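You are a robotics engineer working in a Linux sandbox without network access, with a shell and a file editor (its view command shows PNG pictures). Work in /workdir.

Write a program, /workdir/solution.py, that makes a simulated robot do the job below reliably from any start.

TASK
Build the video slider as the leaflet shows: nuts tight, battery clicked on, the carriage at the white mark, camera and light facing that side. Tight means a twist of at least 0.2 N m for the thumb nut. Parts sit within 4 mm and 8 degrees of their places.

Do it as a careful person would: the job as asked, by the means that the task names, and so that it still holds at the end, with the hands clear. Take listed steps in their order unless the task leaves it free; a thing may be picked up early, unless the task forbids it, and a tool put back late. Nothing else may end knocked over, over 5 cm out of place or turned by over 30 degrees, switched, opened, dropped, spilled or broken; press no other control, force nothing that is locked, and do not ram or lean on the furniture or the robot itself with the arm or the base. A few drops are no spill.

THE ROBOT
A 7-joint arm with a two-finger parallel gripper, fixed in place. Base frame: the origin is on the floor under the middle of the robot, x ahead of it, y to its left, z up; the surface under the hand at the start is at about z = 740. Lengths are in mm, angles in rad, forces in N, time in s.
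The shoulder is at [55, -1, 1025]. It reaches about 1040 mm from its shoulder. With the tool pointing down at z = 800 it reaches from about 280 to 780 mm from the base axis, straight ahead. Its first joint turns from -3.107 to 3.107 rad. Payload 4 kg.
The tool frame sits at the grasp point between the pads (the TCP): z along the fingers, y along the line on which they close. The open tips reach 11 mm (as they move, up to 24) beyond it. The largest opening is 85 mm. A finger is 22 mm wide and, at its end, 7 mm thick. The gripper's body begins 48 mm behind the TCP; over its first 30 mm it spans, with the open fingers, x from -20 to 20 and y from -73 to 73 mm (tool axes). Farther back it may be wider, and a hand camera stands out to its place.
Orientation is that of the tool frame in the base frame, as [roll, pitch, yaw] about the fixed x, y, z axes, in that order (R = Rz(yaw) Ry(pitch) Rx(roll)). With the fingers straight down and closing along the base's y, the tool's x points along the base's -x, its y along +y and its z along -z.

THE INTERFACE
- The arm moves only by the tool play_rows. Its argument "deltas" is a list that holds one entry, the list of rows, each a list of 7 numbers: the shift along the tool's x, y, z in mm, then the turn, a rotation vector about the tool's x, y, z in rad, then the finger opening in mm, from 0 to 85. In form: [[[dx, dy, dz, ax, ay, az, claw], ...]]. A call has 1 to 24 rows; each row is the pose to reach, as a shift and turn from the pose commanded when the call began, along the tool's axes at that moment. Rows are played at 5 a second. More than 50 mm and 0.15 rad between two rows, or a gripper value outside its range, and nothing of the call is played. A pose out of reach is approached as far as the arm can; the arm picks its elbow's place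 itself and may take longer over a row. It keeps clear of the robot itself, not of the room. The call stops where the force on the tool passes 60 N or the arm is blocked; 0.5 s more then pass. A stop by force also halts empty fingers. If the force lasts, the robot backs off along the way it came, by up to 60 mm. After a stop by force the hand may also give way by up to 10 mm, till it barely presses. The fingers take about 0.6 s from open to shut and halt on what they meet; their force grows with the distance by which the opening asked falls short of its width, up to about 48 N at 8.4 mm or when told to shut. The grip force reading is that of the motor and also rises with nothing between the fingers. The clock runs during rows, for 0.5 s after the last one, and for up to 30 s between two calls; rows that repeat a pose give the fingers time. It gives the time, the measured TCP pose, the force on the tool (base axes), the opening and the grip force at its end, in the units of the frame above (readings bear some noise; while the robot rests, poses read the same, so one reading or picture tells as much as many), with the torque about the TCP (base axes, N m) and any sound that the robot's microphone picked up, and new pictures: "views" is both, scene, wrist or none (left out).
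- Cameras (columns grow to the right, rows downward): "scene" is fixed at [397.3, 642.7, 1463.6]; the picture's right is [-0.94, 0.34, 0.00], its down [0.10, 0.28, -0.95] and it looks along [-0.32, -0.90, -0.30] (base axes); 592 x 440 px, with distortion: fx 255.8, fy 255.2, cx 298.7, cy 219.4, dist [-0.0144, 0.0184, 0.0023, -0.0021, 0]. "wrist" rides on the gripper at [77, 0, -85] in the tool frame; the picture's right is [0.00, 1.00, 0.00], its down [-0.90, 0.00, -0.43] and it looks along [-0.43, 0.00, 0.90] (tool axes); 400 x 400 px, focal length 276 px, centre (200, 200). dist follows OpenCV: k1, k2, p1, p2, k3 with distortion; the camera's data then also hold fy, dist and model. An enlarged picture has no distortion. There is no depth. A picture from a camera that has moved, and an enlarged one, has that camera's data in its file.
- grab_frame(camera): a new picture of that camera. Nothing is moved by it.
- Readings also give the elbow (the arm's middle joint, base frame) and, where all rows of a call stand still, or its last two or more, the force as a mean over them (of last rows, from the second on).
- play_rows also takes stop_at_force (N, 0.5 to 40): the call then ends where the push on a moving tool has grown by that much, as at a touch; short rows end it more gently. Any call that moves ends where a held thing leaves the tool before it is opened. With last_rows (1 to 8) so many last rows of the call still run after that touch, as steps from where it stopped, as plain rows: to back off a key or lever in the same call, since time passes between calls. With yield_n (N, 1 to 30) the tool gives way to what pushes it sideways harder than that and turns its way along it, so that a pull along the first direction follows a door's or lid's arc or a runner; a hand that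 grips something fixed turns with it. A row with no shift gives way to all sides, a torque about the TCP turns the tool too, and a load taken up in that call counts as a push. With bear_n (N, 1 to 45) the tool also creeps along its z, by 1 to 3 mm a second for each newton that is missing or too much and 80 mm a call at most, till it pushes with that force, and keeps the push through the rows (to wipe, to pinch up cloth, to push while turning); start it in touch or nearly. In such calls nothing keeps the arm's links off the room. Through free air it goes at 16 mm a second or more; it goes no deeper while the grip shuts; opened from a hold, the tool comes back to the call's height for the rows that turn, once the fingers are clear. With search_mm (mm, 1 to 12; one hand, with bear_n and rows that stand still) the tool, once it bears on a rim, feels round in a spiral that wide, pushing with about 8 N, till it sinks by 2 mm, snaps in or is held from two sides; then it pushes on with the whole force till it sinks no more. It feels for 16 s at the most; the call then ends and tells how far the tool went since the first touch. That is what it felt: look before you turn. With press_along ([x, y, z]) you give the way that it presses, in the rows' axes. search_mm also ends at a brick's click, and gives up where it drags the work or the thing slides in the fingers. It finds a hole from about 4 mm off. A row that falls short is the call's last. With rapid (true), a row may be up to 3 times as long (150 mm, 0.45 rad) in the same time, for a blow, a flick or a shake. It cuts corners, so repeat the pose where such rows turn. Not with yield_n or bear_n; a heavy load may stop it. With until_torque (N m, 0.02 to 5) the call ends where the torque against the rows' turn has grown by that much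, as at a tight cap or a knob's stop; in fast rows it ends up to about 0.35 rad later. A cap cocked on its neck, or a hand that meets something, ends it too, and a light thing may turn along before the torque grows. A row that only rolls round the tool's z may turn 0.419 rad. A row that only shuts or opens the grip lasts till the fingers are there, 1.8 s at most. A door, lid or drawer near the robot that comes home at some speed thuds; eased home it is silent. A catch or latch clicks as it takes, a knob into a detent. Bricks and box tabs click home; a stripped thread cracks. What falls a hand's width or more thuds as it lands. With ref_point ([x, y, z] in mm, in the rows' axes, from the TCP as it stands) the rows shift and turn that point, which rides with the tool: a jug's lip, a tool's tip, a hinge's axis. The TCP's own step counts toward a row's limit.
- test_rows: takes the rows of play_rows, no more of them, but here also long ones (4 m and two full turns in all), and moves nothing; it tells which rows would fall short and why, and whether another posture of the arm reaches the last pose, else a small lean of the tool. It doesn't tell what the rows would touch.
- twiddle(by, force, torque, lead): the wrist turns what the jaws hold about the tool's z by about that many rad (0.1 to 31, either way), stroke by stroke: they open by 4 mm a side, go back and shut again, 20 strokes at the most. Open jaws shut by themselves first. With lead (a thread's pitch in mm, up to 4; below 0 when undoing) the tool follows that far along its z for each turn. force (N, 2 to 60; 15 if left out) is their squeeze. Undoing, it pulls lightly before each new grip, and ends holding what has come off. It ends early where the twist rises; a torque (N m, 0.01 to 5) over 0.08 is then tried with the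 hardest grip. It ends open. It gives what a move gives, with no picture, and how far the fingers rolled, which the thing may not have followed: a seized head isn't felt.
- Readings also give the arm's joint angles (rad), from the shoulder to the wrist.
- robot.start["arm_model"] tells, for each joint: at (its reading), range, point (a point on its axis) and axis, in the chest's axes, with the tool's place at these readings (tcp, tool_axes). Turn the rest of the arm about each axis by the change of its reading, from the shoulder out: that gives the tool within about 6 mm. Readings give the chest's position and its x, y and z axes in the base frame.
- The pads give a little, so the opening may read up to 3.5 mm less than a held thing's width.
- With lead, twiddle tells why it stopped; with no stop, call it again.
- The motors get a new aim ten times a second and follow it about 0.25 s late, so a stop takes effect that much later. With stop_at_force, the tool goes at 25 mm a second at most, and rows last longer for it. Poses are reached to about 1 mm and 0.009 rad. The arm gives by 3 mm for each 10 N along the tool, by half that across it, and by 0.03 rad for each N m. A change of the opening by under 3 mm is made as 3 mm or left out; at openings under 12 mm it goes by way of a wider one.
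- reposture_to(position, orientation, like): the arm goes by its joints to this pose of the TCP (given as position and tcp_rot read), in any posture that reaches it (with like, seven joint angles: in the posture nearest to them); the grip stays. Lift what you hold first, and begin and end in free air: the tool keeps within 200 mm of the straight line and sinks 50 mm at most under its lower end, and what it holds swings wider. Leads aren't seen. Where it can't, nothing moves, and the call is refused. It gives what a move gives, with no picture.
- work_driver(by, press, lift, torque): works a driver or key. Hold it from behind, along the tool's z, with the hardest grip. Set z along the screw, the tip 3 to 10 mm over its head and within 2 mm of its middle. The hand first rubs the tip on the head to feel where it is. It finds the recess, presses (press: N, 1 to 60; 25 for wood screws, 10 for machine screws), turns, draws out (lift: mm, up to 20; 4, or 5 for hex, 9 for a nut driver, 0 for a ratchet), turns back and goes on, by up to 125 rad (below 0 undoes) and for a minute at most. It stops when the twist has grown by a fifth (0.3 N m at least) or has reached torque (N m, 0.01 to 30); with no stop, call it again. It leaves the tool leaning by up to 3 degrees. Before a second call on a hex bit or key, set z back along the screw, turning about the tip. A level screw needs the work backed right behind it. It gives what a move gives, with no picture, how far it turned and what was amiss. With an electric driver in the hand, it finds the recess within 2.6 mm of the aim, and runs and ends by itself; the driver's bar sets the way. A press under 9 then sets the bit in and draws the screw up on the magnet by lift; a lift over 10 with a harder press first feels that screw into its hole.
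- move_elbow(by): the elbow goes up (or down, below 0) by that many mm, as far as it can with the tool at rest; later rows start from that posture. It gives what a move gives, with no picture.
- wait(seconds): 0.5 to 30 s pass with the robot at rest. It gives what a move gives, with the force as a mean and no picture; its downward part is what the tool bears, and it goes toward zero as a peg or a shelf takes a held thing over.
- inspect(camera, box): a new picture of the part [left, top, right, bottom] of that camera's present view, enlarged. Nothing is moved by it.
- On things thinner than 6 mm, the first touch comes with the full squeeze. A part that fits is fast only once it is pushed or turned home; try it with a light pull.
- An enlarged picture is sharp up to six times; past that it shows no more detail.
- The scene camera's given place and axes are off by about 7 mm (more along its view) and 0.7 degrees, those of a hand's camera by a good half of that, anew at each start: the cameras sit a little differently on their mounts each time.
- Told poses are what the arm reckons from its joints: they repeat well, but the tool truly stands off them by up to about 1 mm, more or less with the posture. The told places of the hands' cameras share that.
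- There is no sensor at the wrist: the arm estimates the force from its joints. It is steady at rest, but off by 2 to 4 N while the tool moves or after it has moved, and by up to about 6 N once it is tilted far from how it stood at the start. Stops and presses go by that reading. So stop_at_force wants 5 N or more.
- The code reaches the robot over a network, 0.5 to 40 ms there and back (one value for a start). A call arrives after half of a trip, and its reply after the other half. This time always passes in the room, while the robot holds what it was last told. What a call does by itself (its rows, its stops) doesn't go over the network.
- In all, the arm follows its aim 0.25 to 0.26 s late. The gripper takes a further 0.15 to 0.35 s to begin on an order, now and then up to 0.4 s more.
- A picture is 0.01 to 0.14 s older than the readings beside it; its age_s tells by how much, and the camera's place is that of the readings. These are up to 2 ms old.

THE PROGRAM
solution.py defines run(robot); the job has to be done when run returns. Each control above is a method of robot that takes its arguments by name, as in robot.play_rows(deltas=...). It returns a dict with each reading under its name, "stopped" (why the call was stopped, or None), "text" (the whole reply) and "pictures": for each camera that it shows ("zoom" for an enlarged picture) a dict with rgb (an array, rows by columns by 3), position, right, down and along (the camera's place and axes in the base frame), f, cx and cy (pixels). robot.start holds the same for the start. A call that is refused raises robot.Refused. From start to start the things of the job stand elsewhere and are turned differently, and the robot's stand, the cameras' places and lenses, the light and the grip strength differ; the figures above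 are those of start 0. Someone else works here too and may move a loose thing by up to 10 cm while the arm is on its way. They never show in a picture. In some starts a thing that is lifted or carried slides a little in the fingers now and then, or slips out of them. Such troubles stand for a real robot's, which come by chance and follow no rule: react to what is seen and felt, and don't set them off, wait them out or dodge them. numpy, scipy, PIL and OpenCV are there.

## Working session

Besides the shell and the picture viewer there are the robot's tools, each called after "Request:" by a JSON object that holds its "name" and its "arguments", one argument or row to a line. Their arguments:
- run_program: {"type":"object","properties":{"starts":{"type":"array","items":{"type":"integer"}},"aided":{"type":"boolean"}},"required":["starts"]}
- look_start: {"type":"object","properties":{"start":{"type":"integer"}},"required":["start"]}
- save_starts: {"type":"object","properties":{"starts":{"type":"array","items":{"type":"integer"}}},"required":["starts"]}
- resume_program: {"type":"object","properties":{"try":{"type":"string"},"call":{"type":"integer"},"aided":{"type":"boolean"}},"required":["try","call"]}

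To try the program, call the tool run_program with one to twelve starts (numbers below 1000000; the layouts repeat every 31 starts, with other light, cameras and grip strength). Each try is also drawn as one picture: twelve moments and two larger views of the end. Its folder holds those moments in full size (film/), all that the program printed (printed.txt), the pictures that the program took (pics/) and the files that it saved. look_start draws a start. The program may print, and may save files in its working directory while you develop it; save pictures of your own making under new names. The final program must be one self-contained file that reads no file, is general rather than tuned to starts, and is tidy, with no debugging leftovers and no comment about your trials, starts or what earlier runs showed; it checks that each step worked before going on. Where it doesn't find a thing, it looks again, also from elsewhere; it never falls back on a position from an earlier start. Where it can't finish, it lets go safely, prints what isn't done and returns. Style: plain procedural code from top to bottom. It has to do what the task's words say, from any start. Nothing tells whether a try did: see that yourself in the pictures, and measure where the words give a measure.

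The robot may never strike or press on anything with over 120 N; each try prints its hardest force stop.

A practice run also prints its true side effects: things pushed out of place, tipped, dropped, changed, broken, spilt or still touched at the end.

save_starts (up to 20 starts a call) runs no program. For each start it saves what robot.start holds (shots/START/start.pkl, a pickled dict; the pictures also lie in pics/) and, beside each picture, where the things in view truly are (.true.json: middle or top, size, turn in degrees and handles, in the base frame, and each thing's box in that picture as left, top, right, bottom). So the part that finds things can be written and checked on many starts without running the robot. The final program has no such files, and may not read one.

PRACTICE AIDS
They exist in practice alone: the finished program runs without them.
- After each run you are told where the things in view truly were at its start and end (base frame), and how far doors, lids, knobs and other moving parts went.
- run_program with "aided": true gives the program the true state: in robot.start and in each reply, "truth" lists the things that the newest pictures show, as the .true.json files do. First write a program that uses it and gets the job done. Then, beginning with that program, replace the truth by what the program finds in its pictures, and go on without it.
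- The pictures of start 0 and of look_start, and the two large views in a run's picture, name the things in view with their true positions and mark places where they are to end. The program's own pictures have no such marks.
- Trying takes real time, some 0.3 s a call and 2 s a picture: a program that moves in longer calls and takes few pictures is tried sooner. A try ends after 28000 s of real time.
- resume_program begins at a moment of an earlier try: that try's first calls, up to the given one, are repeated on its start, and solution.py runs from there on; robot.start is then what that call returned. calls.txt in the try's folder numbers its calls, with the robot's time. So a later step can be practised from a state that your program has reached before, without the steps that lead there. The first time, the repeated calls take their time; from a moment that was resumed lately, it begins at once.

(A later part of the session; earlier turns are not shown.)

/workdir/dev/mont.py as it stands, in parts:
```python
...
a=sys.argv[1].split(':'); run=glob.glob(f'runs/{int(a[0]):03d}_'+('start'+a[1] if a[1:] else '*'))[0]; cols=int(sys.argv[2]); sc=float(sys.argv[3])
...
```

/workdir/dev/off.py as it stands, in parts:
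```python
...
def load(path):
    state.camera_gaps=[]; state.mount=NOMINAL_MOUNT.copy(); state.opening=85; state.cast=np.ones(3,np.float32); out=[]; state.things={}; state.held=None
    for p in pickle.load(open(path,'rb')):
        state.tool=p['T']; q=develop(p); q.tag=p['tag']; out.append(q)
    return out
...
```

```bash
cd /workdir && cat src/60_handle.py src/70_job.py dev/build.py dev/devlog.py dev/show.py dev/off.py dev/mont.py
```

```text
# ---------------------------------------------------------------- choosing a grip

def ways_to_hold(kind):
    """Poses of the tool in a part's frame, as (cost, grip, pose)."""
    for g in kind.grips:
        for angle in np.arange(24) * TURN / 24:
            z = np.cos(angle) * np.roll(g.across, 1) + np.sin(angle) * np.roll(g.across, 2)
            for y in (g.across, -g.across):
                for rank, depth in enumerate(g.depths):
                    T = pose(g.middle + z * (depth - tip_of(g.width)))
                    T[:3, :3] = np.column_stack([np.cross(y, z), y, z])
                    yield g.cost + 0.3 * rank, g, T


def crowding(T, width, opening, others):
    """How tight it is for the hand to open and shut at that pose; endless where it would touch."""
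    cost = 0.0
    for shape in (hand(width), hand(opening)):
        for body, least, wanted in ((shape.pads, 1.0, 3.5), (shape.rest, 2.0, 9.0)):
            gap = min(gap_to(body, T, others), lowest(body, T) - BENCH)
            cost += np.inf if gap < least else 0.6 * (max(wanted - gap, 0) / (wanted - least)) ** 2
    return cost


def clutter(places, pictures):
    """For places on the bench, how far the pictures agree that something unknown lies there."""
    votes, views, others = np.zeros(len(places)), np.full(len(places), 0.3), blockers_of(state.held)
    for picture in pictures:
        seen, pixels = unblocked(picture, places, others), project(picture, places)
        tinted = sample(colour_masks(picture), pixels) >> COLOURS.index('grey') & 1 == 0
        votes += seen & (tinted | (sample(edge_mask(picture), pixels) > 0))
        views += seen
    return votes / views


def plan_grip(part, targets, steepest, pictures=()):
    """The best way to take a part from where it lies to one of the target poses, or None."""
    others = blockers_of(part)
    sources = np.array([part.T @ S for S in part.kind.alike])

    def ends(poses, hold, limit):
        tools = poses @ hold
        tilts = np.arccos(np.clip(-tools[:, 2, 2], -1, 1))
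        return [(max(strain(T), strain(moved(T, 25 * Z))) + 1.5 * tilt ** 2 + 6 * T[2, 1] ** 2, U)
                for U, T, tilt in zip(poses, tools, tilts) if tilt < limit and abs(T[2, 1]) < 0.55]

    def taking(T, g, spare):
        tips = apply(T, hand(g.width + spare).pads.cloud) * (1, 1, 0) + Z * BENCH
        snug = distance(hand(g.width).rest.solids, apply(inv(T) @ part.T, part.body.cloud)).min() < -0.5
        return np.inf if snug else crowding(T, g.width, g.width + spare, others) + 2 * clutter(tips, pictures).mean()

    def tightness(way):
        g, hold = way.grip, way.hold
        cost, way.target = cheapest(way.puts, lambda U: crowding(U @ hold, g.width, g.width + 7, others))
        if cost == np.inf:
            return cost
        takes = [(c + extra, (U, spare)) for c, U in way.takes for spare, extra in ((15, 0), (8, 0.4))]
        more, way.take = cheapest(takes, lambda take: taking(take[0] @ hold, g, take[1]))
        return cost + more - way.ease

    options = []
    for cost, g, hold in ways_to_hold(part.kind):
        puts = ends(np.array(targets), hold, steepest)
        takes = ends(sources, hold, 1.15) if puts else []
        if takes:
            ease = min(takes, key=first)[0] + min(puts, key=first)[0]
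            options.append((cost + ease, SimpleNamespace(grip=g, hold=hold, takes=takes, puts=puts, ease=ease)))
    cost, way = cheapest(options, tightness)
    log_plan(part, cost, way)
    return way


# ---------------------------------------------------------------- taking a part

def refit(part, play, points, margin):
    """Checks a part in one new picture of the points, and notes its pose."""
    pictures, others = [past_load(photograph(points, margin))], blockers_of(part, state.held)
    T = fit(part.body, part.T, pictures, play, others)
    found = support(part.body, T, pictures, others)
    log_fit('refit', part, found.edges, T, pictures, others, found.shown, (inv(part.T) @ T)[:3, 3])
    if found.shown > 0.1 and (found.edges < 0.35 or found.colours < 0.25):
        raise Trouble(f'the {part.name} is no longer where it was')
    shift(part, T)


def squared(hold, g):
    """A part's pose in the tool frame, once the pads have centred it and lie flat on it."""
    middle, across = apply(hold, g.middle), hold[:3, :3] @ g.across
    return pose(middle * (1, 0, 1), swing(across, Y * np.sign(across[1]))) @ pose(-middle) @ hold


def check_grip():
    if state.opening < state.held.width - 4.5 or state.opening < 0.6:
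        raise Trouble(f'the {state.held.name} has slipped out')


def take(part, way):
    g, (source, spare) = way.grip, way.take
    shift(part, source)
    rise = apply(source, part.body.cloud)[:, 2].max() + 9 - lowest(hand(g.width + spare).pads, source @ way.hold)
    set_claw(g.width + spare)
    travel(within_reach(moved(source @ way.hold, rise * Z)))
    steady = (1.0, 1.0, 0.2, 0.002, 0.002, 0.02) if part.body.radius < 150 else (0.1, 0.1, 0.1, 1e-4, 1e-4, 1e-4)
    refit(part, steady, apply(part.T, part.body.cloud), 8)
    if glide(part.T @ way.hold, stop_at_force=9)['stopped']:
        glide(moved(state.aim, rise * Z))
        raise Trouble(f'the fingers met something at the {part.name}')
    trim()
    set_claw(g.width - part.kind.squeeze)
    log('grip', part.name, 'opening', state.opening, 'width', g.width)
    if not g.width - 4.5 < state.opening < g.width + 2 or state.opening < 0.6:
        set_claw(g.width + spare)
        glide(moved(state.aim, rise * Z))
        raise Trouble(f'the fingers missed the {part.name}')
    state.held, state.hold, part.width, part.grip = part, squared(inv(state.tool) @ part.T, g), g.width, g
    measure_hold(photograph(apply(part.T, part.body.cloud), 6))
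    glide(within_reach(moved(state.aim, 24 * Z)), 40, 0)
    check_grip()


def measure_hold(picture):
    """Notes how the part sits in the fingers. It may have slid or swung between the pads."""
    part, about = state.held, picture.tool @ pose(apply(state.hold, state.held.grip.middle))
    others = blockers_of(part)
    T = fit(part.body, picture.tool @ state.hold, [picture], (0.3, 0.2, 0.3, 0.004, 0.008, 0.004), others,
            (1.5, 1, 0.7, 0.5, 0.5), about)
    found = quality(part.body, T, [picture], others)
    U = fit(part.body, T, [picture], (4, 0.3, 4, 0.006, 0.15, 0.006), others, (6, 4, 3, 2, 1.5, 1, 0.7, 0.5), about)
    slid = quality(part.body, U, [picture], others)
    log_hold(picture, found, T, slid, U)
    state.hold = inv(picture.tool) @ (U if slid > found + 0.1 else T)
    return max(found, slid)


# ---------------------------------------------------------------- setting a part down

def over(target, height):
    """The pose of the tool that holds the part that high over its target."""
    return moved(target, height * Z) @ inv(state.hold)


def height_over(target):
    return (state.tool @ state.hold)[2, 3] - target[2, 3]


def let_go(spare=7.0):
    part = state.held
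    part.T, state.held = state.tool @ state.hold, None
    set_claw(max(part.width + spare, 12))
    rise = apply(part.T, part.body.cloud)[:, 2].max() + 10 - lowest(hand(state.opening).pads, state.tool)
    glide(within_reach(moved(state.aim, rise * Z)), 50, 0)


def sight_seat(host, seat, entry):
    """Measures the held part and its host in the same picture."""
    part, mouth = state.held, apply(host.T @ seat, entry * Z)
    about = apply(host.T, host.body.cloud)
    about = about[norm(about - mouth, axis=1) < 55]
    picture = photograph(np.vstack([about, apply(state.tool @ state.hold, part.body.cloud)]), 4)
    measure_hold(picture)
    others = blockers_of(host, part) + [(part.body, picture.tool @ state.hold)]
    T = fit(host.body, host.T, [picture], (1.0, 1.0, 0.3, 0.002, 0.002, 0.004), others, about=pose(mouth))
    found = support(host.body, T, [picture], others)
    log_fit('host', host, found.edges, T, [picture], others, found.shown, apply(T @ inv(host.T), mouth) - mouth)
    if found.edges < 0.35:
        return False
    shift(host, T)
    return True


def lower(target, entry):
    """Lowers the held part into its seat. Where it lands on the rim, it is lifted and tried a little aside."""
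    aside = [0 * X] + [radius * bearing(angle) for radius, count in ((0.8, 6), (1.6, 12))
                       for angle in spaced(0, TURN, TURN / count)]
    for offset in aside:
        goal = moved(target, offset)
        glide(over(goal, entry + 2.5), 50, 2)
        trim()
        log_miss('above', goal)
        reply = glide(over(goal, -3.5), 35, stop_at_force=7)
        log_miss('landed', goal, reply)
        check_grip()
        if height_over(target) < max(entry - 2, 1.5):
            return
        glide(moved(state.aim, 4 * Z), 30, 0)
    raise Trouble(f'the {state.held.name} does not go in')


def set_in(host, seat, entry):
    for _ in range(3):
        travel(within_reach(over(host.T @ seat, entry + 18)))
        check_grip()
        if sight_seat(host, seat, entry):
            return lower(host.T @ seat, entry)
        locate(host)
    raise Trouble(f'the {host.name} does not show clearly')


# ---------------------------------------------------------------- the job

def step(name, host, place, entry):
    """A part, the step or thing that it goes onto, its seat there, and how far over the seat they first meet."""
    return SimpleNamespace(name=name, host=host, seat=pose(place), entry=entry)


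STEPS = {
    'right saddle': step('saddle', 'base', (STUD_X, 0, 12), 48.5),
    'left saddle': step('saddle', 'base', (-STUD_X, 0, 12), 48.5),
    'back rod': step('rod', 'base', (0, ROD_Y, 32), 13.5),
    'front rod': step('rod', 'base', (0, -ROD_Y, 32), 13.5),
    'right clamp': step('clamp', 'base', (STUD_X, 0, 33.3), 27.2),
    'left clamp': step('clamp', 'base', (-STUD_X, 0, 33.3), 27.2),
}


def named(name):
    return [t for t in state.things if t.name == name]


def build_in(job, host):
    part = next(t for t in named(job.name) if t.host is None)
    locate(part)
    way = plan_grip(part, [host.T @ job.seat @ S for S in part.kind.alike], 0.6)
    seat = inv(host.T) @ way.target
    take(part, way)
    set_in(host, seat, job.entry)
    let_go()
    part.host, part.seat = host, seat
    log_truth(part)
    return part


def begin(robot):
    start = robot.start
    chest = np.array(start['chest position']), np.array(start['chest axes'])
    vars(state).update(robot=robot, lens=start['pictures']['wrist'], mount=NOMINAL_MOUNT, camera_gaps=[],
                       cast=np.ones(3, np.float32), things=[], built={}, held=None, hold=None, claw=85.0,
                       shoulder=chest[0] + np.array([*start['arm_model']['point'][0][:2], 0]) @ chest[1])
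    note(start)
    state.aim = state.tool


def run(robot):
    begin(robot)
    log_begin()
    if not state.things:
        survey()
        state.built['base'] = named('base')[0]
        log_mark('surveyed')
    for title, job in STEPS.items():
        if title not in state.built:
            log_mark(title)
            state.built[title] = build_in(job, state.built[job.host])
    log_mark('end')
"""build.py [final] [resume=runs/.../state_N.pkl] [exp=file]"""
import sys,glob,re,pickle
opt=dict(a.split('=') if '=' in a else (a,1) for a in sys.argv[1:])
s=''.join(open(f).read() for f in sorted(glob.glob('/workdir/src/*.py')))
if 'final' in opt:
    s=''.join(l for l in s.splitlines(True) if not re.match(r'\s*log(_\w+)?\(',l))
else:
    s+='\nRESUME = '+(repr(open(opt['resume'],'rb').read()) if 'resume' in opt else 'None')+'\n'+open('/workdir/dev/devlog.py').read()
    if 'exp' in opt: s+='\n'+open(opt['exp']).read()
compile(s,'solution.py','exec'); open('/workdir/solution.py','w').write(s); print(len(s.splitlines()),'lines')


# ======================= development only
import pickle, time, traceback, os
np.set_printoptions(suppress=True, precision=2, linewidth=220)
DEV = SimpleNamespace(calls=0, time=0.0, records=[], truth={}, last=None, t0=time.time(), n=0)


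class Counting:
    def __init__(self, robot):
        self.robot, self.start, self.Refused = robot, robot.start, robot.Refused

    def __getattr__(self, name):
        def call(**kw):
            r = getattr(self.robot, name)(**kw)
            DEV.calls += 1
            DEV.time = r.get('time', DEV.time) or DEV.time
            DEV.last = r
            if r.get('truth'): DEV.truth = r['truth']
            if 'sound' in r['text'].lower() or 'hear' in r['text'].lower(): log('SOUND', [l for l in r['text'].split('\n') if 'sound' in l.lower() or 'hear' in l.lower()])
            return r
        return call


def fmt(v):
    if isinstance(v, (float, np.floating)): return f'{v:.2f}'
    if isinstance(v, np.ndarray): return '[' + ' '.join(f'{x:.2f}'.rstrip('0').rstrip('.') for x in v.ravel()) + ']'
    if isinstance(v, (list, tuple)): return '(' + ' '.join(fmt(x) for x in v) + ')'
    return str(v)


def log(*a):
    with open('log.txt', 'a') as f: print(f'#{DEV.calls} {DEV.time:.0f}s', *[fmt(v) for v in a], file=f)


def log_stop(reply, options):
    if reply['stopped'] and not options: log('STOP', reply['stopped'], reply['text'])


def log_picture(p):
    p.call = DEV.calls


def brief(p):
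    return {k: v for k, v in vars(p).items() if k not in ('smooth', 'cache')}


def name_of(body):
    return next(n for n, k in KINDS.items() if k.body is body)


def true_error(part, T):
    names = {'base': 'slider base', 'rod': 'slider rod', 'camera': 'mini camera'}
    m = apply(T, part.body.middle)
    e = [m - t['centre'] for t in DEV.truth if names.get(part.name, part.name) in t['name']]
    return min(e, key=norm) if e else ''


def log_fit(tag, part, found, T, pictures, others, *more, quiet=False):
    DEV.n += 1
    with open('fits.pkl', 'ab') as f:
        pickle.dump(dict(n=DEV.n, tag=tag, name=part.name, q=found, T=T, before=part.T, pictures=[brief(p) for p in pictures], mount=state.mount,
                         cast=state.cast, others=[(name_of(b), U) for b, U in others]), f)
    if not quiet: log(f'fit{DEV.n}', tag, part.name, 'q', found, T[:3, 3].round(1), *more, true_error(part, T))


def log_hold(picture, found, T, slid, U):
    def d(V):
        H = inv(picture.tool) @ V; m = state.held.grip.middle
        return apply(H, m) - apply(state.hold, m), (turn_of(H @ inv(state.hold)) * 1000).round()
    log_fit('hold', state.held, found, U if slid > found + 0.1 else T, [picture], blockers_of(state.held), quiet=True)
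    log(f'fit{DEV.n} hold', found, *d(T), '| loose', slid, *d(U))


def log_plan(part, cost, way):
    if way is None: return log('plan', part.name, 'none')
    A, B = way.take[0] @ way.hold, way.target @ way.hold
    log('plan', part.name, 'cost', cost, 'width', way.grip.width, 'spare', way.take[1], 'tcp', way.hold[:3, 3], 'tilt', np.arccos(min(1, -A[2, 2])), np.arccos(min(1, -B[2, 2])),
        'roll', posture(A).roll, posture(B).roll, 'stretch', round(posture(A).stretch), round(posture(B).stretch))


def log_miss(tag, goal, reply=None):
    E = inv(goal) @ state.tool @ state.hold
    log(tag, E[:3, 3], (turn_of(E) * 1000).round(), 'F', DEV.last['wrist_force'], 'op', state.opening, (reply['stopped'] or '')[:60] if reply else '')


def log_truth(part):
    pass


def log_mark(tag):
    log('=====', tag, f'real {time.time() - DEV.t0:.0f} cpu {time.process_time():.0f}')
    index = {id(t): k for k, t in enumerate(state.things)}
    snap = dict(calls=DEV.calls, mount=state.mount, cast=state.cast, gaps=state.camera_gaps, ahead=state.ahead, claw=state.claw, aim=state.aim,
                things=[(t.name, t.T, index.get(id(t.host)), t.seat) for t in state.things], built={k: index[id(t)] for k, t in state.built.items()},
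                extra={k: getattr(state, k) for k in ('bench',) if hasattr(state, k)})
    pickle.dump(snap, open(f'state_{DEV.calls}.pkl', 'wb'))


def log_begin():
    state.robot = Counting(state.robot)
    if RESUME:
        snap = pickle.loads(RESUME)
        DEV.calls = snap['calls']
        vars(state).update(mount=snap['mount'], cast=snap['cast'], camera_gaps=snap['gaps'], ahead=snap['ahead'], claw=snap['claw'], aim=snap['aim'], **snap['extra'])
        state.things = [thing(n, T) for n, T, _, _ in snap['things']]
        for t, (_, _, h, seat) in zip(state.things, snap['things']):
            t.host, t.seat = None if h is None else state.things[h], seat
        state.built = {k: state.things[i] for k, i in snap['built'].items()}


plain_run = run


def run(robot):
    try:
        (experiment if 'experiment' in globals() else plain_run)(robot)
    except Exception:
        log('CRASH', traceback.format_exc())
        print('CRASH', traceback.format_exc()[-300:])
exec(open('/workdir/dev/off.py').read())
# show.py RUN:START n1,n2-n3 [cols] [scale] [raw]
run=folder(sys.argv[1]); R=records(run); ims=[]; sc=float(sys.argv[4]) if sys.argv[4:] else 1
for a in sys.argv[2].split(','):
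    a=a.split('-')
    for n in range(int(a[0]),int(a[-1])+1):
        if n not in R or R[n]['tag']=='overview': continue
        r=R[n]; pics,others=revive(run,r)
        for p in pics:
            im=overlay(p,[] if sys.argv[5:] else [(KINDS[r['name']].body,r['T'])],sc,others)
            cv2.putText(im,f"{n} {r['tag']} {r['name']} {r['q']:.2f}",(2,12),0,.45,(0,255,255),1); ims.append(im)
grid(ims,int(sys.argv[3]) if sys.argv[3:] else 4)
import pickle,json,glob,time,sys
for f in sorted(glob.glob('/workdir/src/*.py')): exec(compile(open(f).read(),f,'exec'))
log_picture=lambda *a:None
np.set_printoptions(suppress=True,precision=2,linewidth=200)
TRUE={'slider base':'base','rod saddle':'saddle','slider rod':'rod','rod clamp':'clamp','carriage':'carriage','bubble level':'level','camera riser':'riser','mini camera':'camera','accessory post':'post','memory drive':'drive','microphone':'microphone','windscreen':'windscreen','cube light':'light'}
def load(path):
    state.camera_gaps=[]; state.mount=NOMINAL_MOUNT.copy(); state.opening=85; state.cast=np.ones(3,np.float32); out=[]; state.things={}; state.held=None
    for p in pickle.load(open(path,'rb')):
        state.tool=p['T']; q=develop(p); q.tag=p['tag']; out.append(q)
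    return out
def overlay(pic,items,scale=1,blockers=()):
    im=cv2.resize(getattr(pic,'rgb',pic.smooth).astype(np.uint8)[...,::-1].copy(),None,fx=scale,fy=scale,interpolation=cv2.INTER_CUBIC)
    for body,T in items:
        P=visible_edges(body,T,pic,blockers)[0]
        if len(P):
            for u in project(pic,P): cv2.circle(im,tuple(int(((v+.5)*scale-.5)*16) for v in u),9,(0,255,0),-1,cv2.LINE_AA,4)
    return im
def grid(ims,cols,fn='/workdir/tmp/a.png'):
    ims=list(ims)
    while len(ims)%cols: ims.append(ims[0]*0)
    cv2.imwrite(fn,np.vstack([np.hstack(ims[i:i+cols]) for i in range(0,len(ims),cols)]))

def folder(a):
    a=a.split(':'); return glob.glob(f'/workdir/runs/{int(a[0]):03d}_'+('start'+a[1] if a[1:] else '*'))[0]
def records(run):
    out={}
    with open(run+'/fits.pkl','rb') as f:
        while True:
            try: r=pickle.load(f)
            except EOFError: return out
            out[r['n']]=r
def revive(run,r,offset=None):
    """pictures, blockers of a record"""
    state.mount=r['mount']; state.cast=r['cast']; pics=[]
    for m in r['pictures']:
        p=SimpleNamespace(**m,cache={}); f=[f for f in glob.glob(f"{run}/pics/{m['call']:03d}_*.png") if 'scene' not in f][0]
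        p.rgb=cv2.imread(f)[...,::-1]; p.smooth=cv2.GaussianBlur(p.rgb.astype(np.float32),(0,0),.8); pics.append(p)
    return pics,[(KINDS[n].body,U) for n,U in r['others']]
log=lambda *a:print(*a)
for _n in 'log_fit log_hold log_plan log_miss log_stop'.split(): globals()[_n]=lambda *a,**k:None
import sys,cv2,numpy as np,glob
# usage: mont.py run cols scale idx...   (idx like 3 or 3-9; picture numbers)
a=sys.argv[1].split(':'); run=glob.glob(f'runs/{int(a[0]):03d}_'+('start'+a[1] if a[1:] else '*'))[0]; cols=int(sys.argv[2]); sc=float(sys.argv[3])
fs=sorted(glob.glob(run+'/pics/*.png'),key=lambda f:int(f.split('/')[-1].split('_')[0])); idx=[]
for a in sys.argv[4:]:
    a=a.split('-'); idx+=list(range(int(a[0]),int(a[-1])+1))
ims=[]
for f in fs:
    n=int(f.split('/')[-1].split('_')[0])
    if n in idx or not idx:
        im=cv2.resize(cv2.imread(f),(int(400*sc),int(400*sc)),interpolation=cv2.INTER_AREA if sc<1 else cv2.INTER_CUBIC); cv2.putText(im,str(n),(2,12),0,0.45,(0,255,255),1); ims.append(im)
while len(ims)%cols: ims.append(ims[0]*0)
cv2.imwrite('tmp/a.png',np.vstack([np.hstack(ims[i:i+cols]) for i in range(0,len(ims),cols)]))
```

```bash
cd /workdir && ls runs runs/009_start0 | head -60; cat runs/009_start0/log.txt | head -150; cat dev/xlib.py
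```

```text
runs:
002_start4
003_start4
004_start4
005_start4
006_start4
007_start0
007_start1
007_start11
007_start13
007_start15
007_start18
007_start3
007_start7
007_start8
007_start9
008_start0
009_start0

runs/009_start0:
calls.txt
film
film.png
fits.pkl
log.txt
pics
printed.txt
solution.py
state_105.pkl
state_124.pkl
state_146.pkl
state_169.pkl
state_188.pkl
state_206.pkl
state_86.pkl
#2 2s fit1 first carriage q 0.36 [361.2 -392.5 739.8] [-53.76 -43.47 -0.48]
#4 6s fit2 first carriage q 0.82 [413.8 -349.3 741.3] [-1.13 -0.24 0.99]
#6 9s fit3 calibrate carriage q 0.96 [413.8 -348.6 743.9] [-1.36 0.28 3.6]
#8 14s fit4 calibrate carriage q 0.96 [412.4 -349.2 743.5] [-2.64 -0.15 3.25]
#10 18s fit5 calibrate carriage q 0.93 [415.2 -350.6 741.5] [0.29 -1.99 1.2]
#12 24s fit6 calibrate carriage q 0.95 [415.1 -349 745] [-0.03 0.02 4.72]
#14 28s fit7 calibrate carriage q 0.91 [418.4 -348.7 743.6] [3.33 0.33 3.34]
#16 33s fit8 calibrate carriage q 0.98 [415.9 -346.1 744.2] [0.96 2.83 3.93]
#16 33s mount [-1.69 -0.68 4.65] [-3.35 3.83 1.16] cast [1.01 0.97 1.02]
#77 78s fit9 overview carriage q 0 [415.3 -348.8 739.8] [0.29 0.18 -0.52]
#77 78s survey base ((0.84 [486 -421 740]))
#86 100s fit10 examine base q 0.74 [485.7 -420.8 739.6] (0.74) [-0.32 0.19 -0.15]
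#86 100s leaflet ((0.99 [624 -507 743]) (0.59 [554 -589 741]) (0.38 [558 -409 742]) (0.38 [509 -457 740]))
#86 100s survey stand ((0.85 [109 -535 740]))
#86 100s survey rod ((0.71 [289 -282 747]) (0.65 [327 -312 760]) (0.58 [296 -277 759]))
#86 100s survey rod ((0.65 [327 -312 760]) (0.59 [296 -278 759]) (0.57 [325 -313 747]))
#86 100s survey windscreen ((0.97 [377 -768 740]))
#86 100s survey riser ((0.82 [719 -298 740]))
#86 100s survey drive ((0.92 [402 -637 740]))
#86 100s survey battery ((0.95 [256 -457 740]))
#86 100s survey level ((0.93 [598 -416 740]))
#86 100s survey clamp ((0.84 [513 -231 740]))
#86 100s survey clamp ((0.87 [621 -130 740]))
#86 100s survey camera ((0.62 [298 -656 740]) (0.46 [-27 -865 740]) (0.33 [261 -560 740]))
#86 100s survey light ((0.68 [257 -563 740]) (0.41 [-157 -748 740]) (0.36 [42 -920 740]))
#86 100s survey saddle ((0.79 [488 -115 740]) (0.75 [577 -96 740]))
#86 100s survey saddle ((0.75 [577 -96 740]) (0.34 [407 -199 740]) (0.30 [-154 -735 740]))
#86 100s survey microphone ((0.69 [557 -503 740]) (0.23 [965 381 740]) (0.22 [924 353 740]))
#86 100s survey nut ((0.88 [546 -172 740]))
#86 100s survey nut ((0.87 [627 -212 740]))
#86 100s survey post ((0.74 [151 -515 745]) (0.70 [151 -515 743]) (0.65 [123 -575 745]))
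#86 100s survey post ((0.65 [123 -575 745]) (0.65 [123 -575 743]) (0.38 [150 -515 740]))
#86 100s survey filter ((0.78 [68 -549 748]))
#86 100s ===== surveyed real 136 cpu 50
#86 100s ===== right saddle real 136 cpu 50
#91 140s fit11 examine saddle q 0.90 [488.1 -114.6 740.2] (0.90) [0.07 0.43 -0.04]
#91 140s plan saddle cost 0.30 width 58.80 spare 15 tcp [-0 0 22.96] tilt 0.00 0.01 roll -0.34 1.80 stretch 446 618
#94 148s fit12 refit saddle q 0.89 [487.9 -114.6 740.2] 1.00 [0.13 0.16 -0.03] [-0.13 0.37 -0.07]
#96 151s grip saddle opening 58.80 width 58.80
#97 151s fit13 hold 0.83 [-0.02 0.02 -0.04] [0 4 -0] | loose 0.84 [0.05 0.02 -0.18] [1 21 -1]
#101 162s fit14 hold 0.95 [0.12 0.02 -0.01] [1 -1 -1] | loose 0.94 [0.26 0.02 -0.17] [2 -2 -2]
#101 162s fit15 host base q 0.82 [485.3 -421.5 739.5] 0.22 [-0.49 -0.62 -0.12] [-0.73 -0.5 -0.25]
#102 164s above [-0.22 0.18 51.04] [-2 2 2] F (0.30 -4.40 -0.70) op 58.80 
#103 167s landed [-0.51 0.84 0.75] [7 2 2] F (-0.60 -2.80 -1.10) op 58.80 stopped in row 13: the force on the tool changed by as much 
#105 170s ===== left saddle real 197 cpu 51
#109 179s fit16 examine saddle q 0.90 [577.4 -96 740] (0.90) [-0.58 0 -0.22]
#109 179s plan saddle cost 0.30 width 58.80 spare 15 tcp [-0 0 22.96] tilt 0.00 0.01 roll -0.66 -1.86 stretch 529 630
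#113 189s fit17 refit saddle q 0.85 [577 -95.3 740] 1.00 [-0.82 0.18 0] [-0.99 0.74 -0.21]
#115 192s grip saddle opening 59.10 width 58.80
#116 192s fit18 hold 0.76 [0.02 0.04 0.02] [1 2 -1] | loose 0.75 [0.1 0.05 -0.08] [1 18 -2]
#120 200s fit19 hold 0.93 [0.07 0 0.03] [1 3 -2] | loose 0.92 [0.28 -0.02 -0.26] [2 18 -3]
#120 200s fit20 host base q 0.85 [485.8 -420.2 739.2] 0.22 [0.6 1.16 -0.23] [-0.21 0.75 -0.51]
#121 201s above [-0.36 0.54 50.99] [1 2 -4] F (2.20 -1.70 -1.50) op 58.80 
#122 205s landed [-0.33 0.28 3.09] [1 2 -4] F (2.20 -2.10 1.70) op 58.80 stopped in row 12: the force on the tool changed by as much 
#124 208s ===== back rod real 240 cpu 51
#132 224s fit21 examine rod q 0.84 [291 -273.3 759.4] (0.56 0.84) [-0.05 0.67 0.36]
#132 224s plan rod cost 0.00 width 15 spare 15 tcp [-0 0 18.47] tilt 0.00 0.01 roll 1.65 1.53 stretch 363 623
#136 236s fit22 refit rod q 0.66 [291 -273.3 759.4] 0.28 [0 0 -0] [-0.04 0.66 0.35]
#138 239s grip rod opening 14.80 width 15
#139 239s fit23 hold 0.75 [-0 0.06 0.02] [-0 -1 2] | loose 0.81 [-0.07 0.1 1.82] [-0 -24 3]
#142 245s fit24 hold 0.92 [0 -0.01 -0.04] [-0 0 0] | loose 0.96 [0.05 -0.07 -1.4] [-0 -8 1]
#142 245s fit25 host base q 0.81 [485.6 -421 739.3] 0.22 [-0.2 -0.76 0.04] [-0.41 -0.02 -0.47]
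#143 247s above [0.14 -0.05 15.38] [-1 2 -0] F (0.00 -2.00 -1.20) op 14.80 
#144 248s landed [0.01 0.87 0.89] [-1 1 -0] F (0.50 -3.90 4.50) op 14.80 
#146 252s ===== front rod real 280 cpu 53
#154 267s fit26 examine rod q 0.74 [324.8 -307.3 759.2] (0.58 0.74) [0.76 0.66 0.21]
#154 267s plan rod cost 0.29 width 15 spare 15 tcp [0 0 -18.47] tilt 0.00 0.01 roll -1.51 -1.61 stretch 411 587
#159 281s fit27 refit rod q 0.81 [324.8 -307.3 759.2] 0.28 [-0 0.01 -0] [0.75 0.67 0.21]
#161 285s grip rod opening 14.80 width 15
#162 285s fit28 hold 0.89 [-0 -0.03 -0] [-0 -1 -1] | loose 0.89 [0 -0.03 -0.19] [-0 -12 -0]
#165 290s fit29 hold 0.95 [-0 0.03 -0.03] [0 0 0] | loose 0.92 [0.01 0.07 -1.44] [0 -3 -0]
#165 290s fit30 host base q 0.96 [486 -420.4 739.3] 0.21 [0.37 0.61 0.03] [-0.01 0.61 -0.45]
#166 292s above [0.3 -0.04 -15.85] [1 -1 2] F (1.20 -2.00 -1.20) op 14.80 
#167 293s landed [0.29 -0.19 -0.55] [-6 2 1] F (1.10 -0.70 0.90) op 14.80 stopped in row 6: the force on the tool changed by as much a
#169 297s ===== right clamp real 321 cpu 54
#174 308s fit31 examine clamp q 0.99 [513 -231.6 740.7] (0.99) [0.04 0.38 0.46]
#174 308s plan clamp cost 0.74 width 58.80 spare 15 tcp [-0 0 22.46] tilt 0.00 0.01 roll -0.19 -1.35 stretch 511 621
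#177 315s fit32 refit clamp q 0.96 [512.9 -231.6 740.5] 1.00 [0.11 0.05 -0.2] [-0.08 0.4 0.26]
#179 318s grip clamp opening 58.80 width 58.80
#180 318s fit33 hold 0.89 [-0.15 -0.07 0.03] [-0 -1 0] | loose 0.95 [-0.8 -0.06 0.7] [-0 1 1]
#184 327s fit34 hold 0.91 [-0.18 0 0.08] [-0 5 0] | loose 0.92 [-0.78 0.04 0.75] [-0 7 0]
#184 327s fit35 host base q 0.83 [487 -420 739.3] 0.34 [0.74 0.56 -0.09] [0.96 0.95 -0.45]
#185 328s above [0.58 0.22 29.88] [-2 8 -5] F (0.90 -2.30 -1.10) op 58.80 
#186 331s landed [-0.19 -0.52 0.79] [-3 3 -5] F (2.30 -3.30 1.60) op 58.80 stopped in row 9: the force on the tool changed by as much a
#188 334s ===== left clamp real 364 cpu 55
#192 344s fit36 examine clamp q 0.88 [620.6 -130.4 740.3] (0.88) [-0.43 0.62 0.02]
#192 344s plan clamp cost 0.29 width 58.80 spare 15 tcp [-0 0 22.46] tilt 0.00 0.00 roll -0.35 1.28 stretch 577 632
#195 350s fit37 refit clamp q 0.95 [620.3 -130.3 740.2] 1.00 [0.24 0.04 -0.09] [-0.66 0.72 -0.06]
#197 353s grip clamp opening 58.80 width 58.80
#198 353s fit38 hold 0.98 [0.09 -0.02 0.11] [-0 1 1] | loose 0.98 [-0.06 -0.04 0.25] [-0 7 0]
#202 361s fit39 hold 0.86 [-0.12 0.03 0.05] [-0 7 0] | loose 0.86 [-0.35 0.06 0.28] [1 16 -1]
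#202 361s fit40 host base q 0.79 [485.1 -421.1 739.1] 0.29 [-1.88 -1.12 -0.19] [-0.99 -0.08 -0.67]
#203 363s above [0.12 0.39 29.93] [-1 -2 -4] F (0.30 -2.70 -1.00) op 58.80 
#204 365s landed [-0.16 0.79 0.33] [5 -0 -3] F (1.00 -1.60 2.70) op 58.80 
#206 369s ===== end real 407 cpu 56
import numpy as np, cv2, time, pickle
from scipy.spatial.transform import Rotation as Rot
from types import SimpleNamespace
S=SimpleNamespace()
def pose(R,p):
    T=np.eye(4);T[:3,:3]=R;T[:3,3]=p;return T
def rz(a): return Rot.from_rotvec([0,0,a]).as_matrix()
def ry(a): return Rot.from_rotvec([0,a,0]).as_matrix()
def rx(a): return Rot.from_rotvec([a,0,0]).as_matrix()
def down(yaw,lean=0): # tool x toward yaw; lean>0 : fingers point toward +x side
    return rz(yaw)@rx(np.pi)@ry(lean)
def note(r):
    S.r=r; S.T=pose(Rot.from_euler('xyz',r['tcp_rot']).as_matrix(),r['position']); S.q=np.array(r['joint angles'])
def init(robot):
    S.robot=robot; note(robot.start); S.cmd=S.T.copy(); S.claw=85; S.pics=[]
def brief(r): return {k:v for k,v in r.items() if k not in('text','pictures','truth','elbow','chest position','chest axes','arm_model')}
def go(T,claw=None,step=40,turn=0.14,hold=0,**kw):
    if claw is not None: S.claw=claw
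    D=np.linalg.inv(S.cmd)@T; w=Rot.from_matrix(D[:3,:3]).as_rotvec()
    n=int(max(1,np.ceil(np.linalg.norm(D[:3,3])/step),np.ceil(np.linalg.norm(w)/turn)))
    P=[S.cmd@pose(Rot.from_rotvec(w*k/n).as_matrix(),D[:3,3]*k/n) for k in range(1,n+1)]
    P+=[P[-1]]*hold
    while P:
        c,P=P[:24],P[24:]
        rows=[]
        for X in c:
            D=np.linalg.inv(S.cmd)@X
            rows.append([float(v) for v in (*D[:3,3],*Rot.from_matrix(D[:3,:3]).as_rotvec(),S.claw)])
        r=S.robot.play_rows(deltas=[rows],**kw); note(r); S.cmd=c[-1]
        if r['stopped']: print('STOP',r['text']); S.cmd=S.T.copy(); break
    e=np.linalg.inv(T)@S.T
    print('go t',r['time'],T[:3,3].round(1),'err',(S.T[:3,3]-T[:3,3]).round(2),Rot.from_matrix(e[:3,:3]).as_rotvec().round(4),'F',r['wrist_force'],'op',r['opening'],'q',S.q)
    return r
def shot(box=None,tag=''):
    if box is None: p=S.robot.grab_frame(camera='wrist')['pictures']['wrist']
    else: p=S.robot.inspect(camera='wrist',box=[int(v) for v in box])['pictures']['zoom']
    p['T']=S.T.copy(); p['tag']=tag; p['q']=S.q; S.pics.append(p); return p
def proj(p,X):
    d=np.asarray(X)-p['position']; z=d@p['along']
    return np.stack([p['cx']+p['f']*(d@p['right'])/z,p['cy']+p['f']*(d@p['down'])/z],-1)
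CAM=np.array([77,0,-85.]); AL=np.array([-0.43,0,0.903])
def view(target,yaw,lean,dist):
    R=down(yaw,lean); return pose(R,np.array(target)-R@(CAM+AL*dist))
def save(): pickle.dump(S.pics,open('pics.pkl','wb'))
def wrap(a): return (a+np.pi)%(2*np.pi)-np.pi
def split(T):
    R=T[:3,:3]; z=R[:,2]; ax=np.cross([0,0,-1],z); s=np.linalg.norm(ax)
    tilt=ax/max(s,1e-9)*np.arctan2(s,-z[2]); R0=Rot.from_rotvec(-tilt).as_matrix()@R
    w=T[:3,3]-310*z; az=np.arctan2(w[1],w[0]-60)
    return tilt,np.arctan2(R0[1,0],R0[0,0]),az
def play(P,claw=None,**kw):
    if claw is not None: S.claw=claw
    T=P[-1]
    while P:
        c,P=P[:24],P[24:]
        rows=[]
        for X in c:
            D=np.linalg.inv(S.cmd)@X
            rows.append([float(v) for v in (*D[:3,3],*Rot.from_matrix(D[:3,:3]).as_rotvec(),S.claw)])
        r=S.robot.play_rows(deltas=[rows],**kw); note(r); S.cmd=c[-1]
        if r['stopped']: print('STOP',r['text']); S.cmd=S.T.copy(); break
    e=np.linalg.inv(T)@S.T
    print('go t',r['time'],T[:3,3].round(1),'err',(S.T[:3,3]-T[:3,3]).round(2),Rot.from_matrix(e[:3,:3]).as_rotvec().round(4),'F',r['wrist_force'],'op',r['opening'],'q',S.q)
    return r
def fly(T,claw=None,hold=2):
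    t0,y0,a0=split(S.cmd); t1,y1,a1=split(T)
    y0=a0+S.q[6]+wrap(y0-a0-S.q[6]); y1=a1+wrap(y1-a1)
    n=int(max(1,np.ceil(np.linalg.norm(T[:3,3]-S.cmd[:3,3])/40),np.ceil((abs(y1-y0)+np.linalg.norm(t1-t0))/0.14)))
    P=[pose(Rot.from_rotvec(t0+(t1-t0)*k/n).as_matrix()@down(y0+(y1-y0)*k/n),S.cmd[:3,3]+(T[:3,3]-S.cmd[:3,3])*k/n) for k in range(1,n+1)]
    return play(P+[P[-1]]*hold,claw)
def zoomat(X,rad,tag=''):
    R=S.T[:3,:3]; d=R.T@(np.array(X)-S.T[:3,3])-CAM; z=d@AL
    u=200+275.5*d[1]/z; v=200+275.5*(d@[-0.903,0,-0.43])/z; h=min(max(34,275.5*rad/z),200)
    u=np.clip(u,h,400-h); v=np.clip(v,h,400-h); h=int(h); u=int(u); v=int(v)
    return shot([u-h,v-h,u+h,v+h],tag)
```

View /workdir/runs/009_start0/film.png

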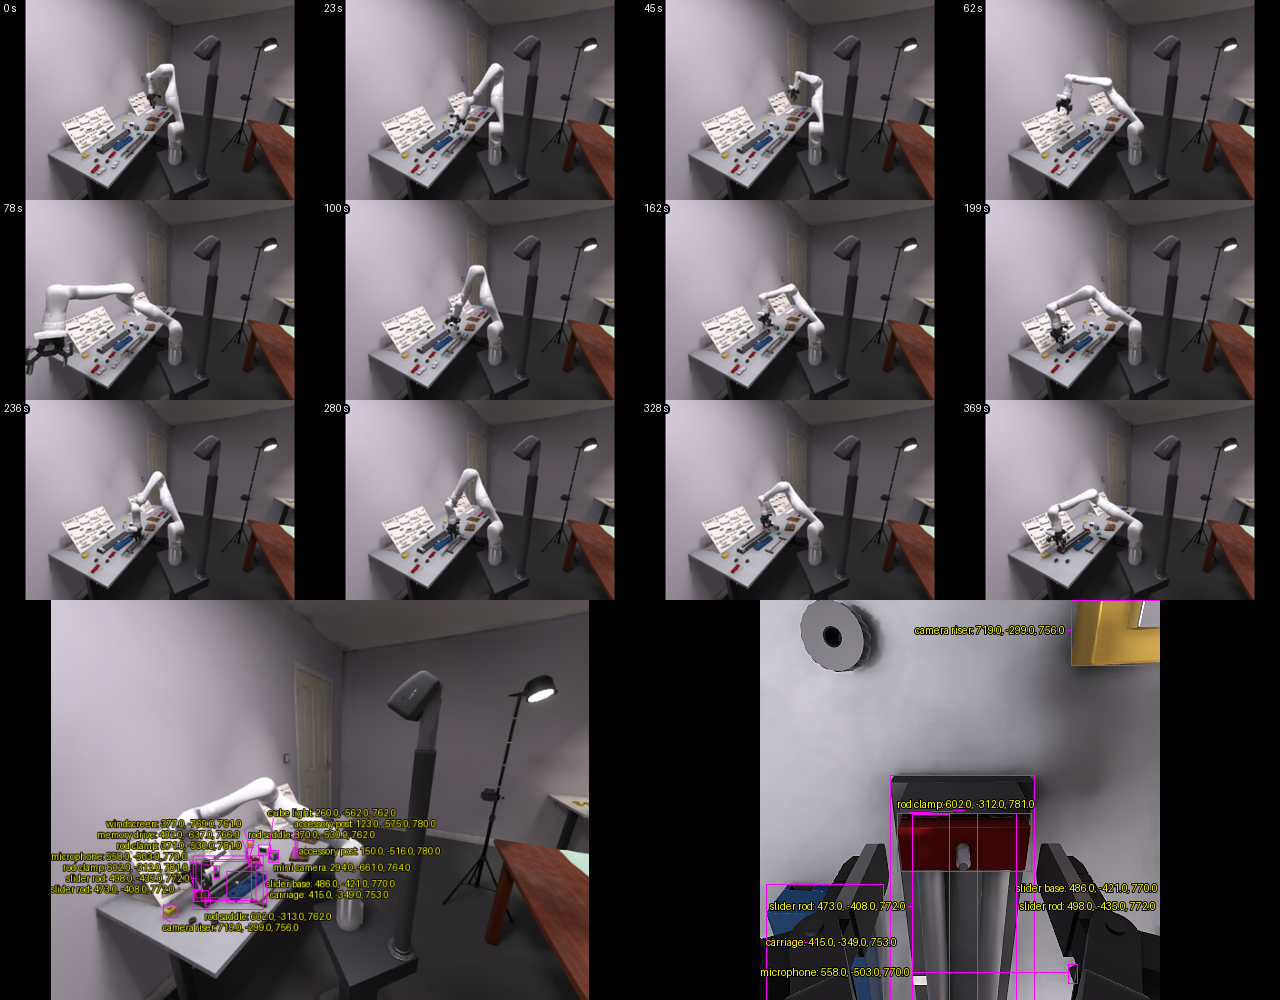

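```bash
cd /workdir && ls tmp pics runs/00[2-6]*/ | head -80; ls runs/009_start0/film; tail -5 runs/009_start0/calls.txt
```

```text
pics:

runs/002_start4/:
calls.txt
film
film.png
pics
printed.txt
solution.py

runs/003_start4/:
calls.txt
film
film.png
pics
pics.pkl
printed.txt
solution.py

runs/004_start4/:
calls.txt
film
film.png
pics
pics.pkl
printed.txt
solution.py

runs/005_start4/:
calls.txt
film
film.png
pics
pics.pkl
printed.txt
solution.py

runs/006_start4/:
calls.txt
film
film.png
pics
pics.pkl
printed.txt
solution.py

tmp:
a.png
b.png
c.png
m.py
meas.pkl
meas2.pkl
o1.txt
o2.txt
ps.txt
scene.png
things0.pkl
things1.pkl
things11.pkl
things13.pkl
things15.pkl
things18.pkl
things3.pkl
things7.pkl
things8.pkl
things9.pkl
wrist.png
00_0s.png
01_23s.png
02_45s.png
03_62s.png
04_78s.png
05_100s.png
06_162s.png
07_199s.png
08_236s.png
09_280s.png
10_328s.png
11_369s.png
202 361.4 s inspect
203 363.0 s play_rows
204 365.4 s play_rows
205 367.7 s play_rows
206 368.8 s play_rows
```

```bash
cd /workdir && for r in 002 003 005 006; do echo $r; ls runs/${r}_start4/pics | wc -l; done; python3 dev/mont.py 3 10 0.3
```

```text
002
24
003
30
005
36
006
98
```

View /workdir/tmp/a.png

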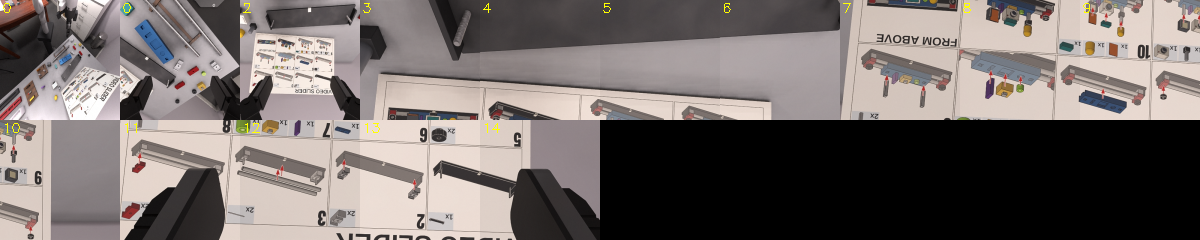

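```bash
cd /workdir && python3 dev/mont.py 5 6 0.6 && python3 -c "
import cv2
im=cv2.imread('tmp/a.png'); print(im.shape)"
```

```text
(720, 1440, 3)
```

View /workdir/tmp/a.png

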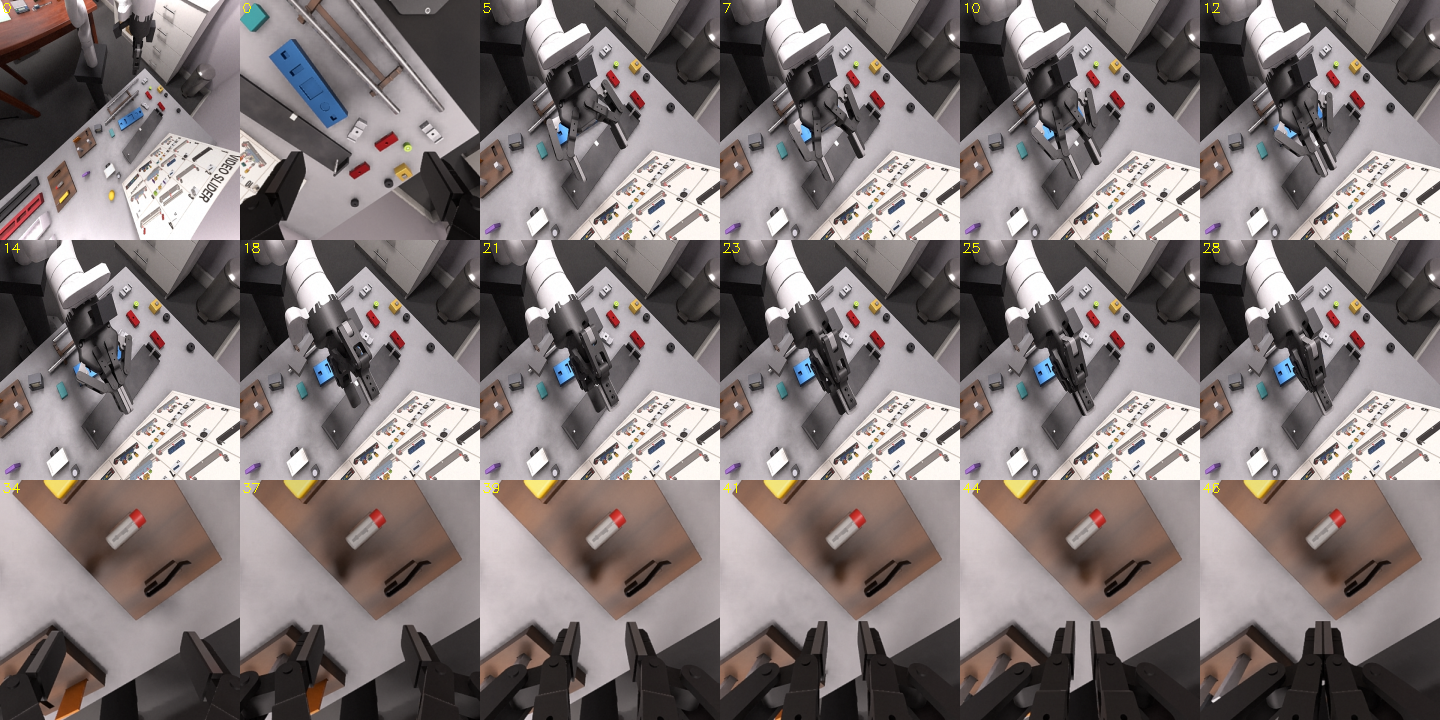

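```bash
cd /workdir && python3 dev/mont.py 3 4 1 3-10 && python3 -c "
import cv2
im=cv2.imread('tmp/a.png')[::-1,::-1]; cv2.imwrite('tmp/a.png',im[:520])"; python3 - <<'E'
import glob
print(sorted(glob.glob('/workdir/runs/004_start4/pics/*.png'))[:20], len(glob.glob('/workdir/runs/004_start4/pics/*.png')))
import pickle
P=pickle.load(open('/workdir/runs/004_start4/pics.pkl','rb'))
print([(i,p['tag']) for i,p in enumerate(P)])
P=pickle.load(open('/workdir/runs/006_start4/pics.pkl','rb'))
print([(i,p['tag']) for i,p in enumerate(P)])
E
```

```text
['/workdir/runs/004_start4/pics/000_scene.png', '/workdir/runs/004_start4/pics/000_wrist.png', '/workdir/runs/004_start4/pics/002_wrist.png', '/workdir/runs/004_start4/pics/003_zoom.png', '/workdir/runs/004_start4/pics/005_wrist.png', '/workdir/runs/004_start4/pics/006_zoom.png', '/workdir/runs/004_start4/pics/009_wrist.png', '/workdir/runs/004_start4/pics/010_zoom.png', '/workdir/runs/004_start4/pics/012_wrist.png', '/workdir/runs/004_start4/pics/013_zoom.png', '/workdir/runs/004_start4/pics/016_wrist.png', '/workdir/runs/004_start4/pics/017_zoom.png', '/workdir/runs/004_start4/pics/019_wrist.png', '/workdir/runs/004_start4/pics/020_zoom.png', '/workdir/runs/004_start4/pics/022_wrist.png', '/workdir/runs/004_start4/pics/023_zoom.png', '/workdir/runs/004_start4/pics/026_wrist.png', '/workdir/runs/004_start4/pics/027_zoom.png', '/workdir/runs/004_start4/pics/029_wrist.png', '/workdir/runs/004_start4/pics/030_zoom.png'] 218
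[(0, 'carriage_full'), (1, 'carriage'), (2, 'carriage_full'), (3, 'carriage'), (4, 'carriage_full'), (5, 'carriage'), (6, 'carriage_full'), (7, 'carriage'), (8, 'carriage_full'), (9, 'carriage'), (10, 'carriage_full'), (11, 'carriage'), (12, 'saddle_full'), (13, 'saddle'), (14, 'saddle_full'), (15, 'saddle'), (16, 'saddle_full'), (17, 'saddle'), (18, 'saddle_full'), (19, 'saddle'), (20, 'saddle_full'), (21, 'saddle'), (22, 'saddle_full'), (23, 'saddle'), (24, 'clamp_full'), (25, 'clamp'), (26, 'clamp_full'), (27, 'clamp'), (28, 'clamp_full'), (29, 'clamp'), (30, 'clamp_full'), (31, 'clamp'), (32, 'clamp_full'), (33, 'clamp'), (34, 'clamp_full'), (35, 'clamp'), (36, 'level_full'), (37, 'level'), (38, 'level_full'), (39, 'level'), (40, 'level_full'), (41, 'level'), (42, 'level_full'), (43, 'level'), (44, 'level_full'), (45, 'level'), (46, 'level_full'), (47, 'level'), (48, 'riser_full'), (49, 'riser'), (50, 'riser_full'), (51, 'riser'), (52, 'riser_full'), (53, 'riser'), (54, 'riser_full'), (55, 'riser'), (56, 'riser_full'), (57, 'riser'), (58, 'riser_full'), (59, 'riser'), (60, 'nut_full'), (61, 'nut'), (62, 'nut_full'), (63, 'nut'), (64, 'nut_full'), (65, 'nut'), (66, 'nut_full'), (67, 'nut'), (68, 'nut_full'), (69, 'nut'), (70, 'nut_full'), (71, 'nut'), (72, 'endA_full'), (73, 'endA'), (74, 'endA_full'), (75, 'endA'), (76, 'endA_full'), (77, 'endA'), (78, 'endA_full'), (79, 'endA'), (80, 'endA_full'), (81, 'endA'), (82, 'endA_full'), (83, 'endA'), (84, 'mark_full'), (85, 'mark'), (86, 'mark_full'), (87, 'mark'), (88, 'mark_full'), (89, 'mark'), (90, 'mark_full'), (91, 'mark'), (92, 'mark_full'), (93, 'mark'), (94, 'mark_full'), (95, 'mark'), (96, 'endB_full'), (97, 'endB'), (98, 'endB_full'), (99, 'endB'), (100, 'endB_full'), (101, 'endB'), (102, 'endB_full'), (103, 'endB'),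 (104, 'endB_full'), (105, 'endB'), (106, 'endB_full'), (107, 'endB'), (108, 'battery_full'), (109, 'battery'), (110, 'battery_full'), (111, 'battery'), (112, 'battery_full'), (113, 'battery'), (114, 'battery_full'), (115, 'battery'), (116, 'battery_full'), (117, 'battery'), (118, 'battery_full'), (119, 'battery'), (120, 'light_full'), (121, 'light'), (122, 'light_full'), (123, 'light'), (124, 'light_full'), (125, 'light'), (126, 'light_full'), (127, 'light'), (128, 'light_full'), (129, 'light'), (130, 'light_full'), (131, 'light'), (132, 'stand_full'), (133, 'stand'), (134, 'stand_full'), (135, 'stand'), (136, 'stand_full'), (137, 'stand'), (138, 'stand_full'), (139, 'stand'), (140, 'stand_full'), (141, 'stand'), (142, 'stand_full'), (143, 'stand'), (144, 'filter_full'), (145, 'filter'), (146, 'filter_full'), (147, 'filter'), (148, 'filter_full'), (149, 'filter'), (150, 'filter_full'), (151, 'filter'), (152, 'filter_full'), (153, 'filter'), (154, 'filter_full'), (155, 'filter'), (156, 'post_full'), (157, 'post'), (158, 'post_full'), (159, 'post'), (160, 'post_full'), (161, 'post'), (162, 'post_full'), (163, 'post'), (164, 'post_full'), (165, 'post'), (166, 'post_full'), (167, 'post'), (168, 'drive_full'), (169, 'drive'), (170, 'drive_full'), (171, 'drive'), (172, 'drive_full'), (173, 'drive'), (174, 'drive_full'), (175, 'drive'), (176, 'drive_full'), (177, 'drive'), (178, 'drive_full'), (179, 'drive'), (180, 'camera_full'), (181, 'camera'), (182, 'camera_full'), (183, 'camera'), (184, 'camera_full'), (185, 'camera'), (186, 'camera_full'), (187, 'camera'), (188, 'camera_full'), (189, 'camera'), (190, 'camera_full'), (191, 'camera'), (192, 'mic_full'), (193, 'mic'), (194, 'mic_full'), (195, 'mic'), (196, 'mic_full'), (197, 'mic'), (198, 'mic_full'), (199, 'mic'), (200, 'mic_full'),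 (201, 'mic'), (202, 'mic_full'), (203, 'mic'), (204, 'wind_full'), (205, 'wind'), (206, 'wind_full'), (207, 'wind'), (208, 'wind_full'), (209, 'wind'), (210, 'wind_full'), (211, 'wind'), (212, 'wind_full'), (213, 'wind'), (214, 'wind_full'), (215, 'wind')]
[(0, '0'), (1, 's0'), (2, 's0'), (3, 's0'), (4, 's0'), (5, 's0'), (6, 's0'), (7, 's0'), (8, 's0'), (9, 's0'), (10, 's0'), (11, 's0'), (12, 's0'), (13, 's0'), (14, 's0'), (15, 's0'), (16, 's0'), (17, 's1'), (18, 's1'), (19, 's1'), (20, 's1'), (21, 's1'), (22, 's1'), (23, 's1'), (24, 's1'), (25, 's1'), (26, 's1'), (27, 's1'), (28, 's1'), (29, 's1'), (30, 's1'), (31, 's1'), (32, 's1'), (33, 'd'), (34, 'd'), (35, 'd'), (36, 'd'), (37, 'd'), (38, 'd'), (39, 'd'), (40, 'd'), (41, 'u'), (42, 'u'), (43, 'u'), (44, 'u'), (45, 'w'), (46, 'w')]
```

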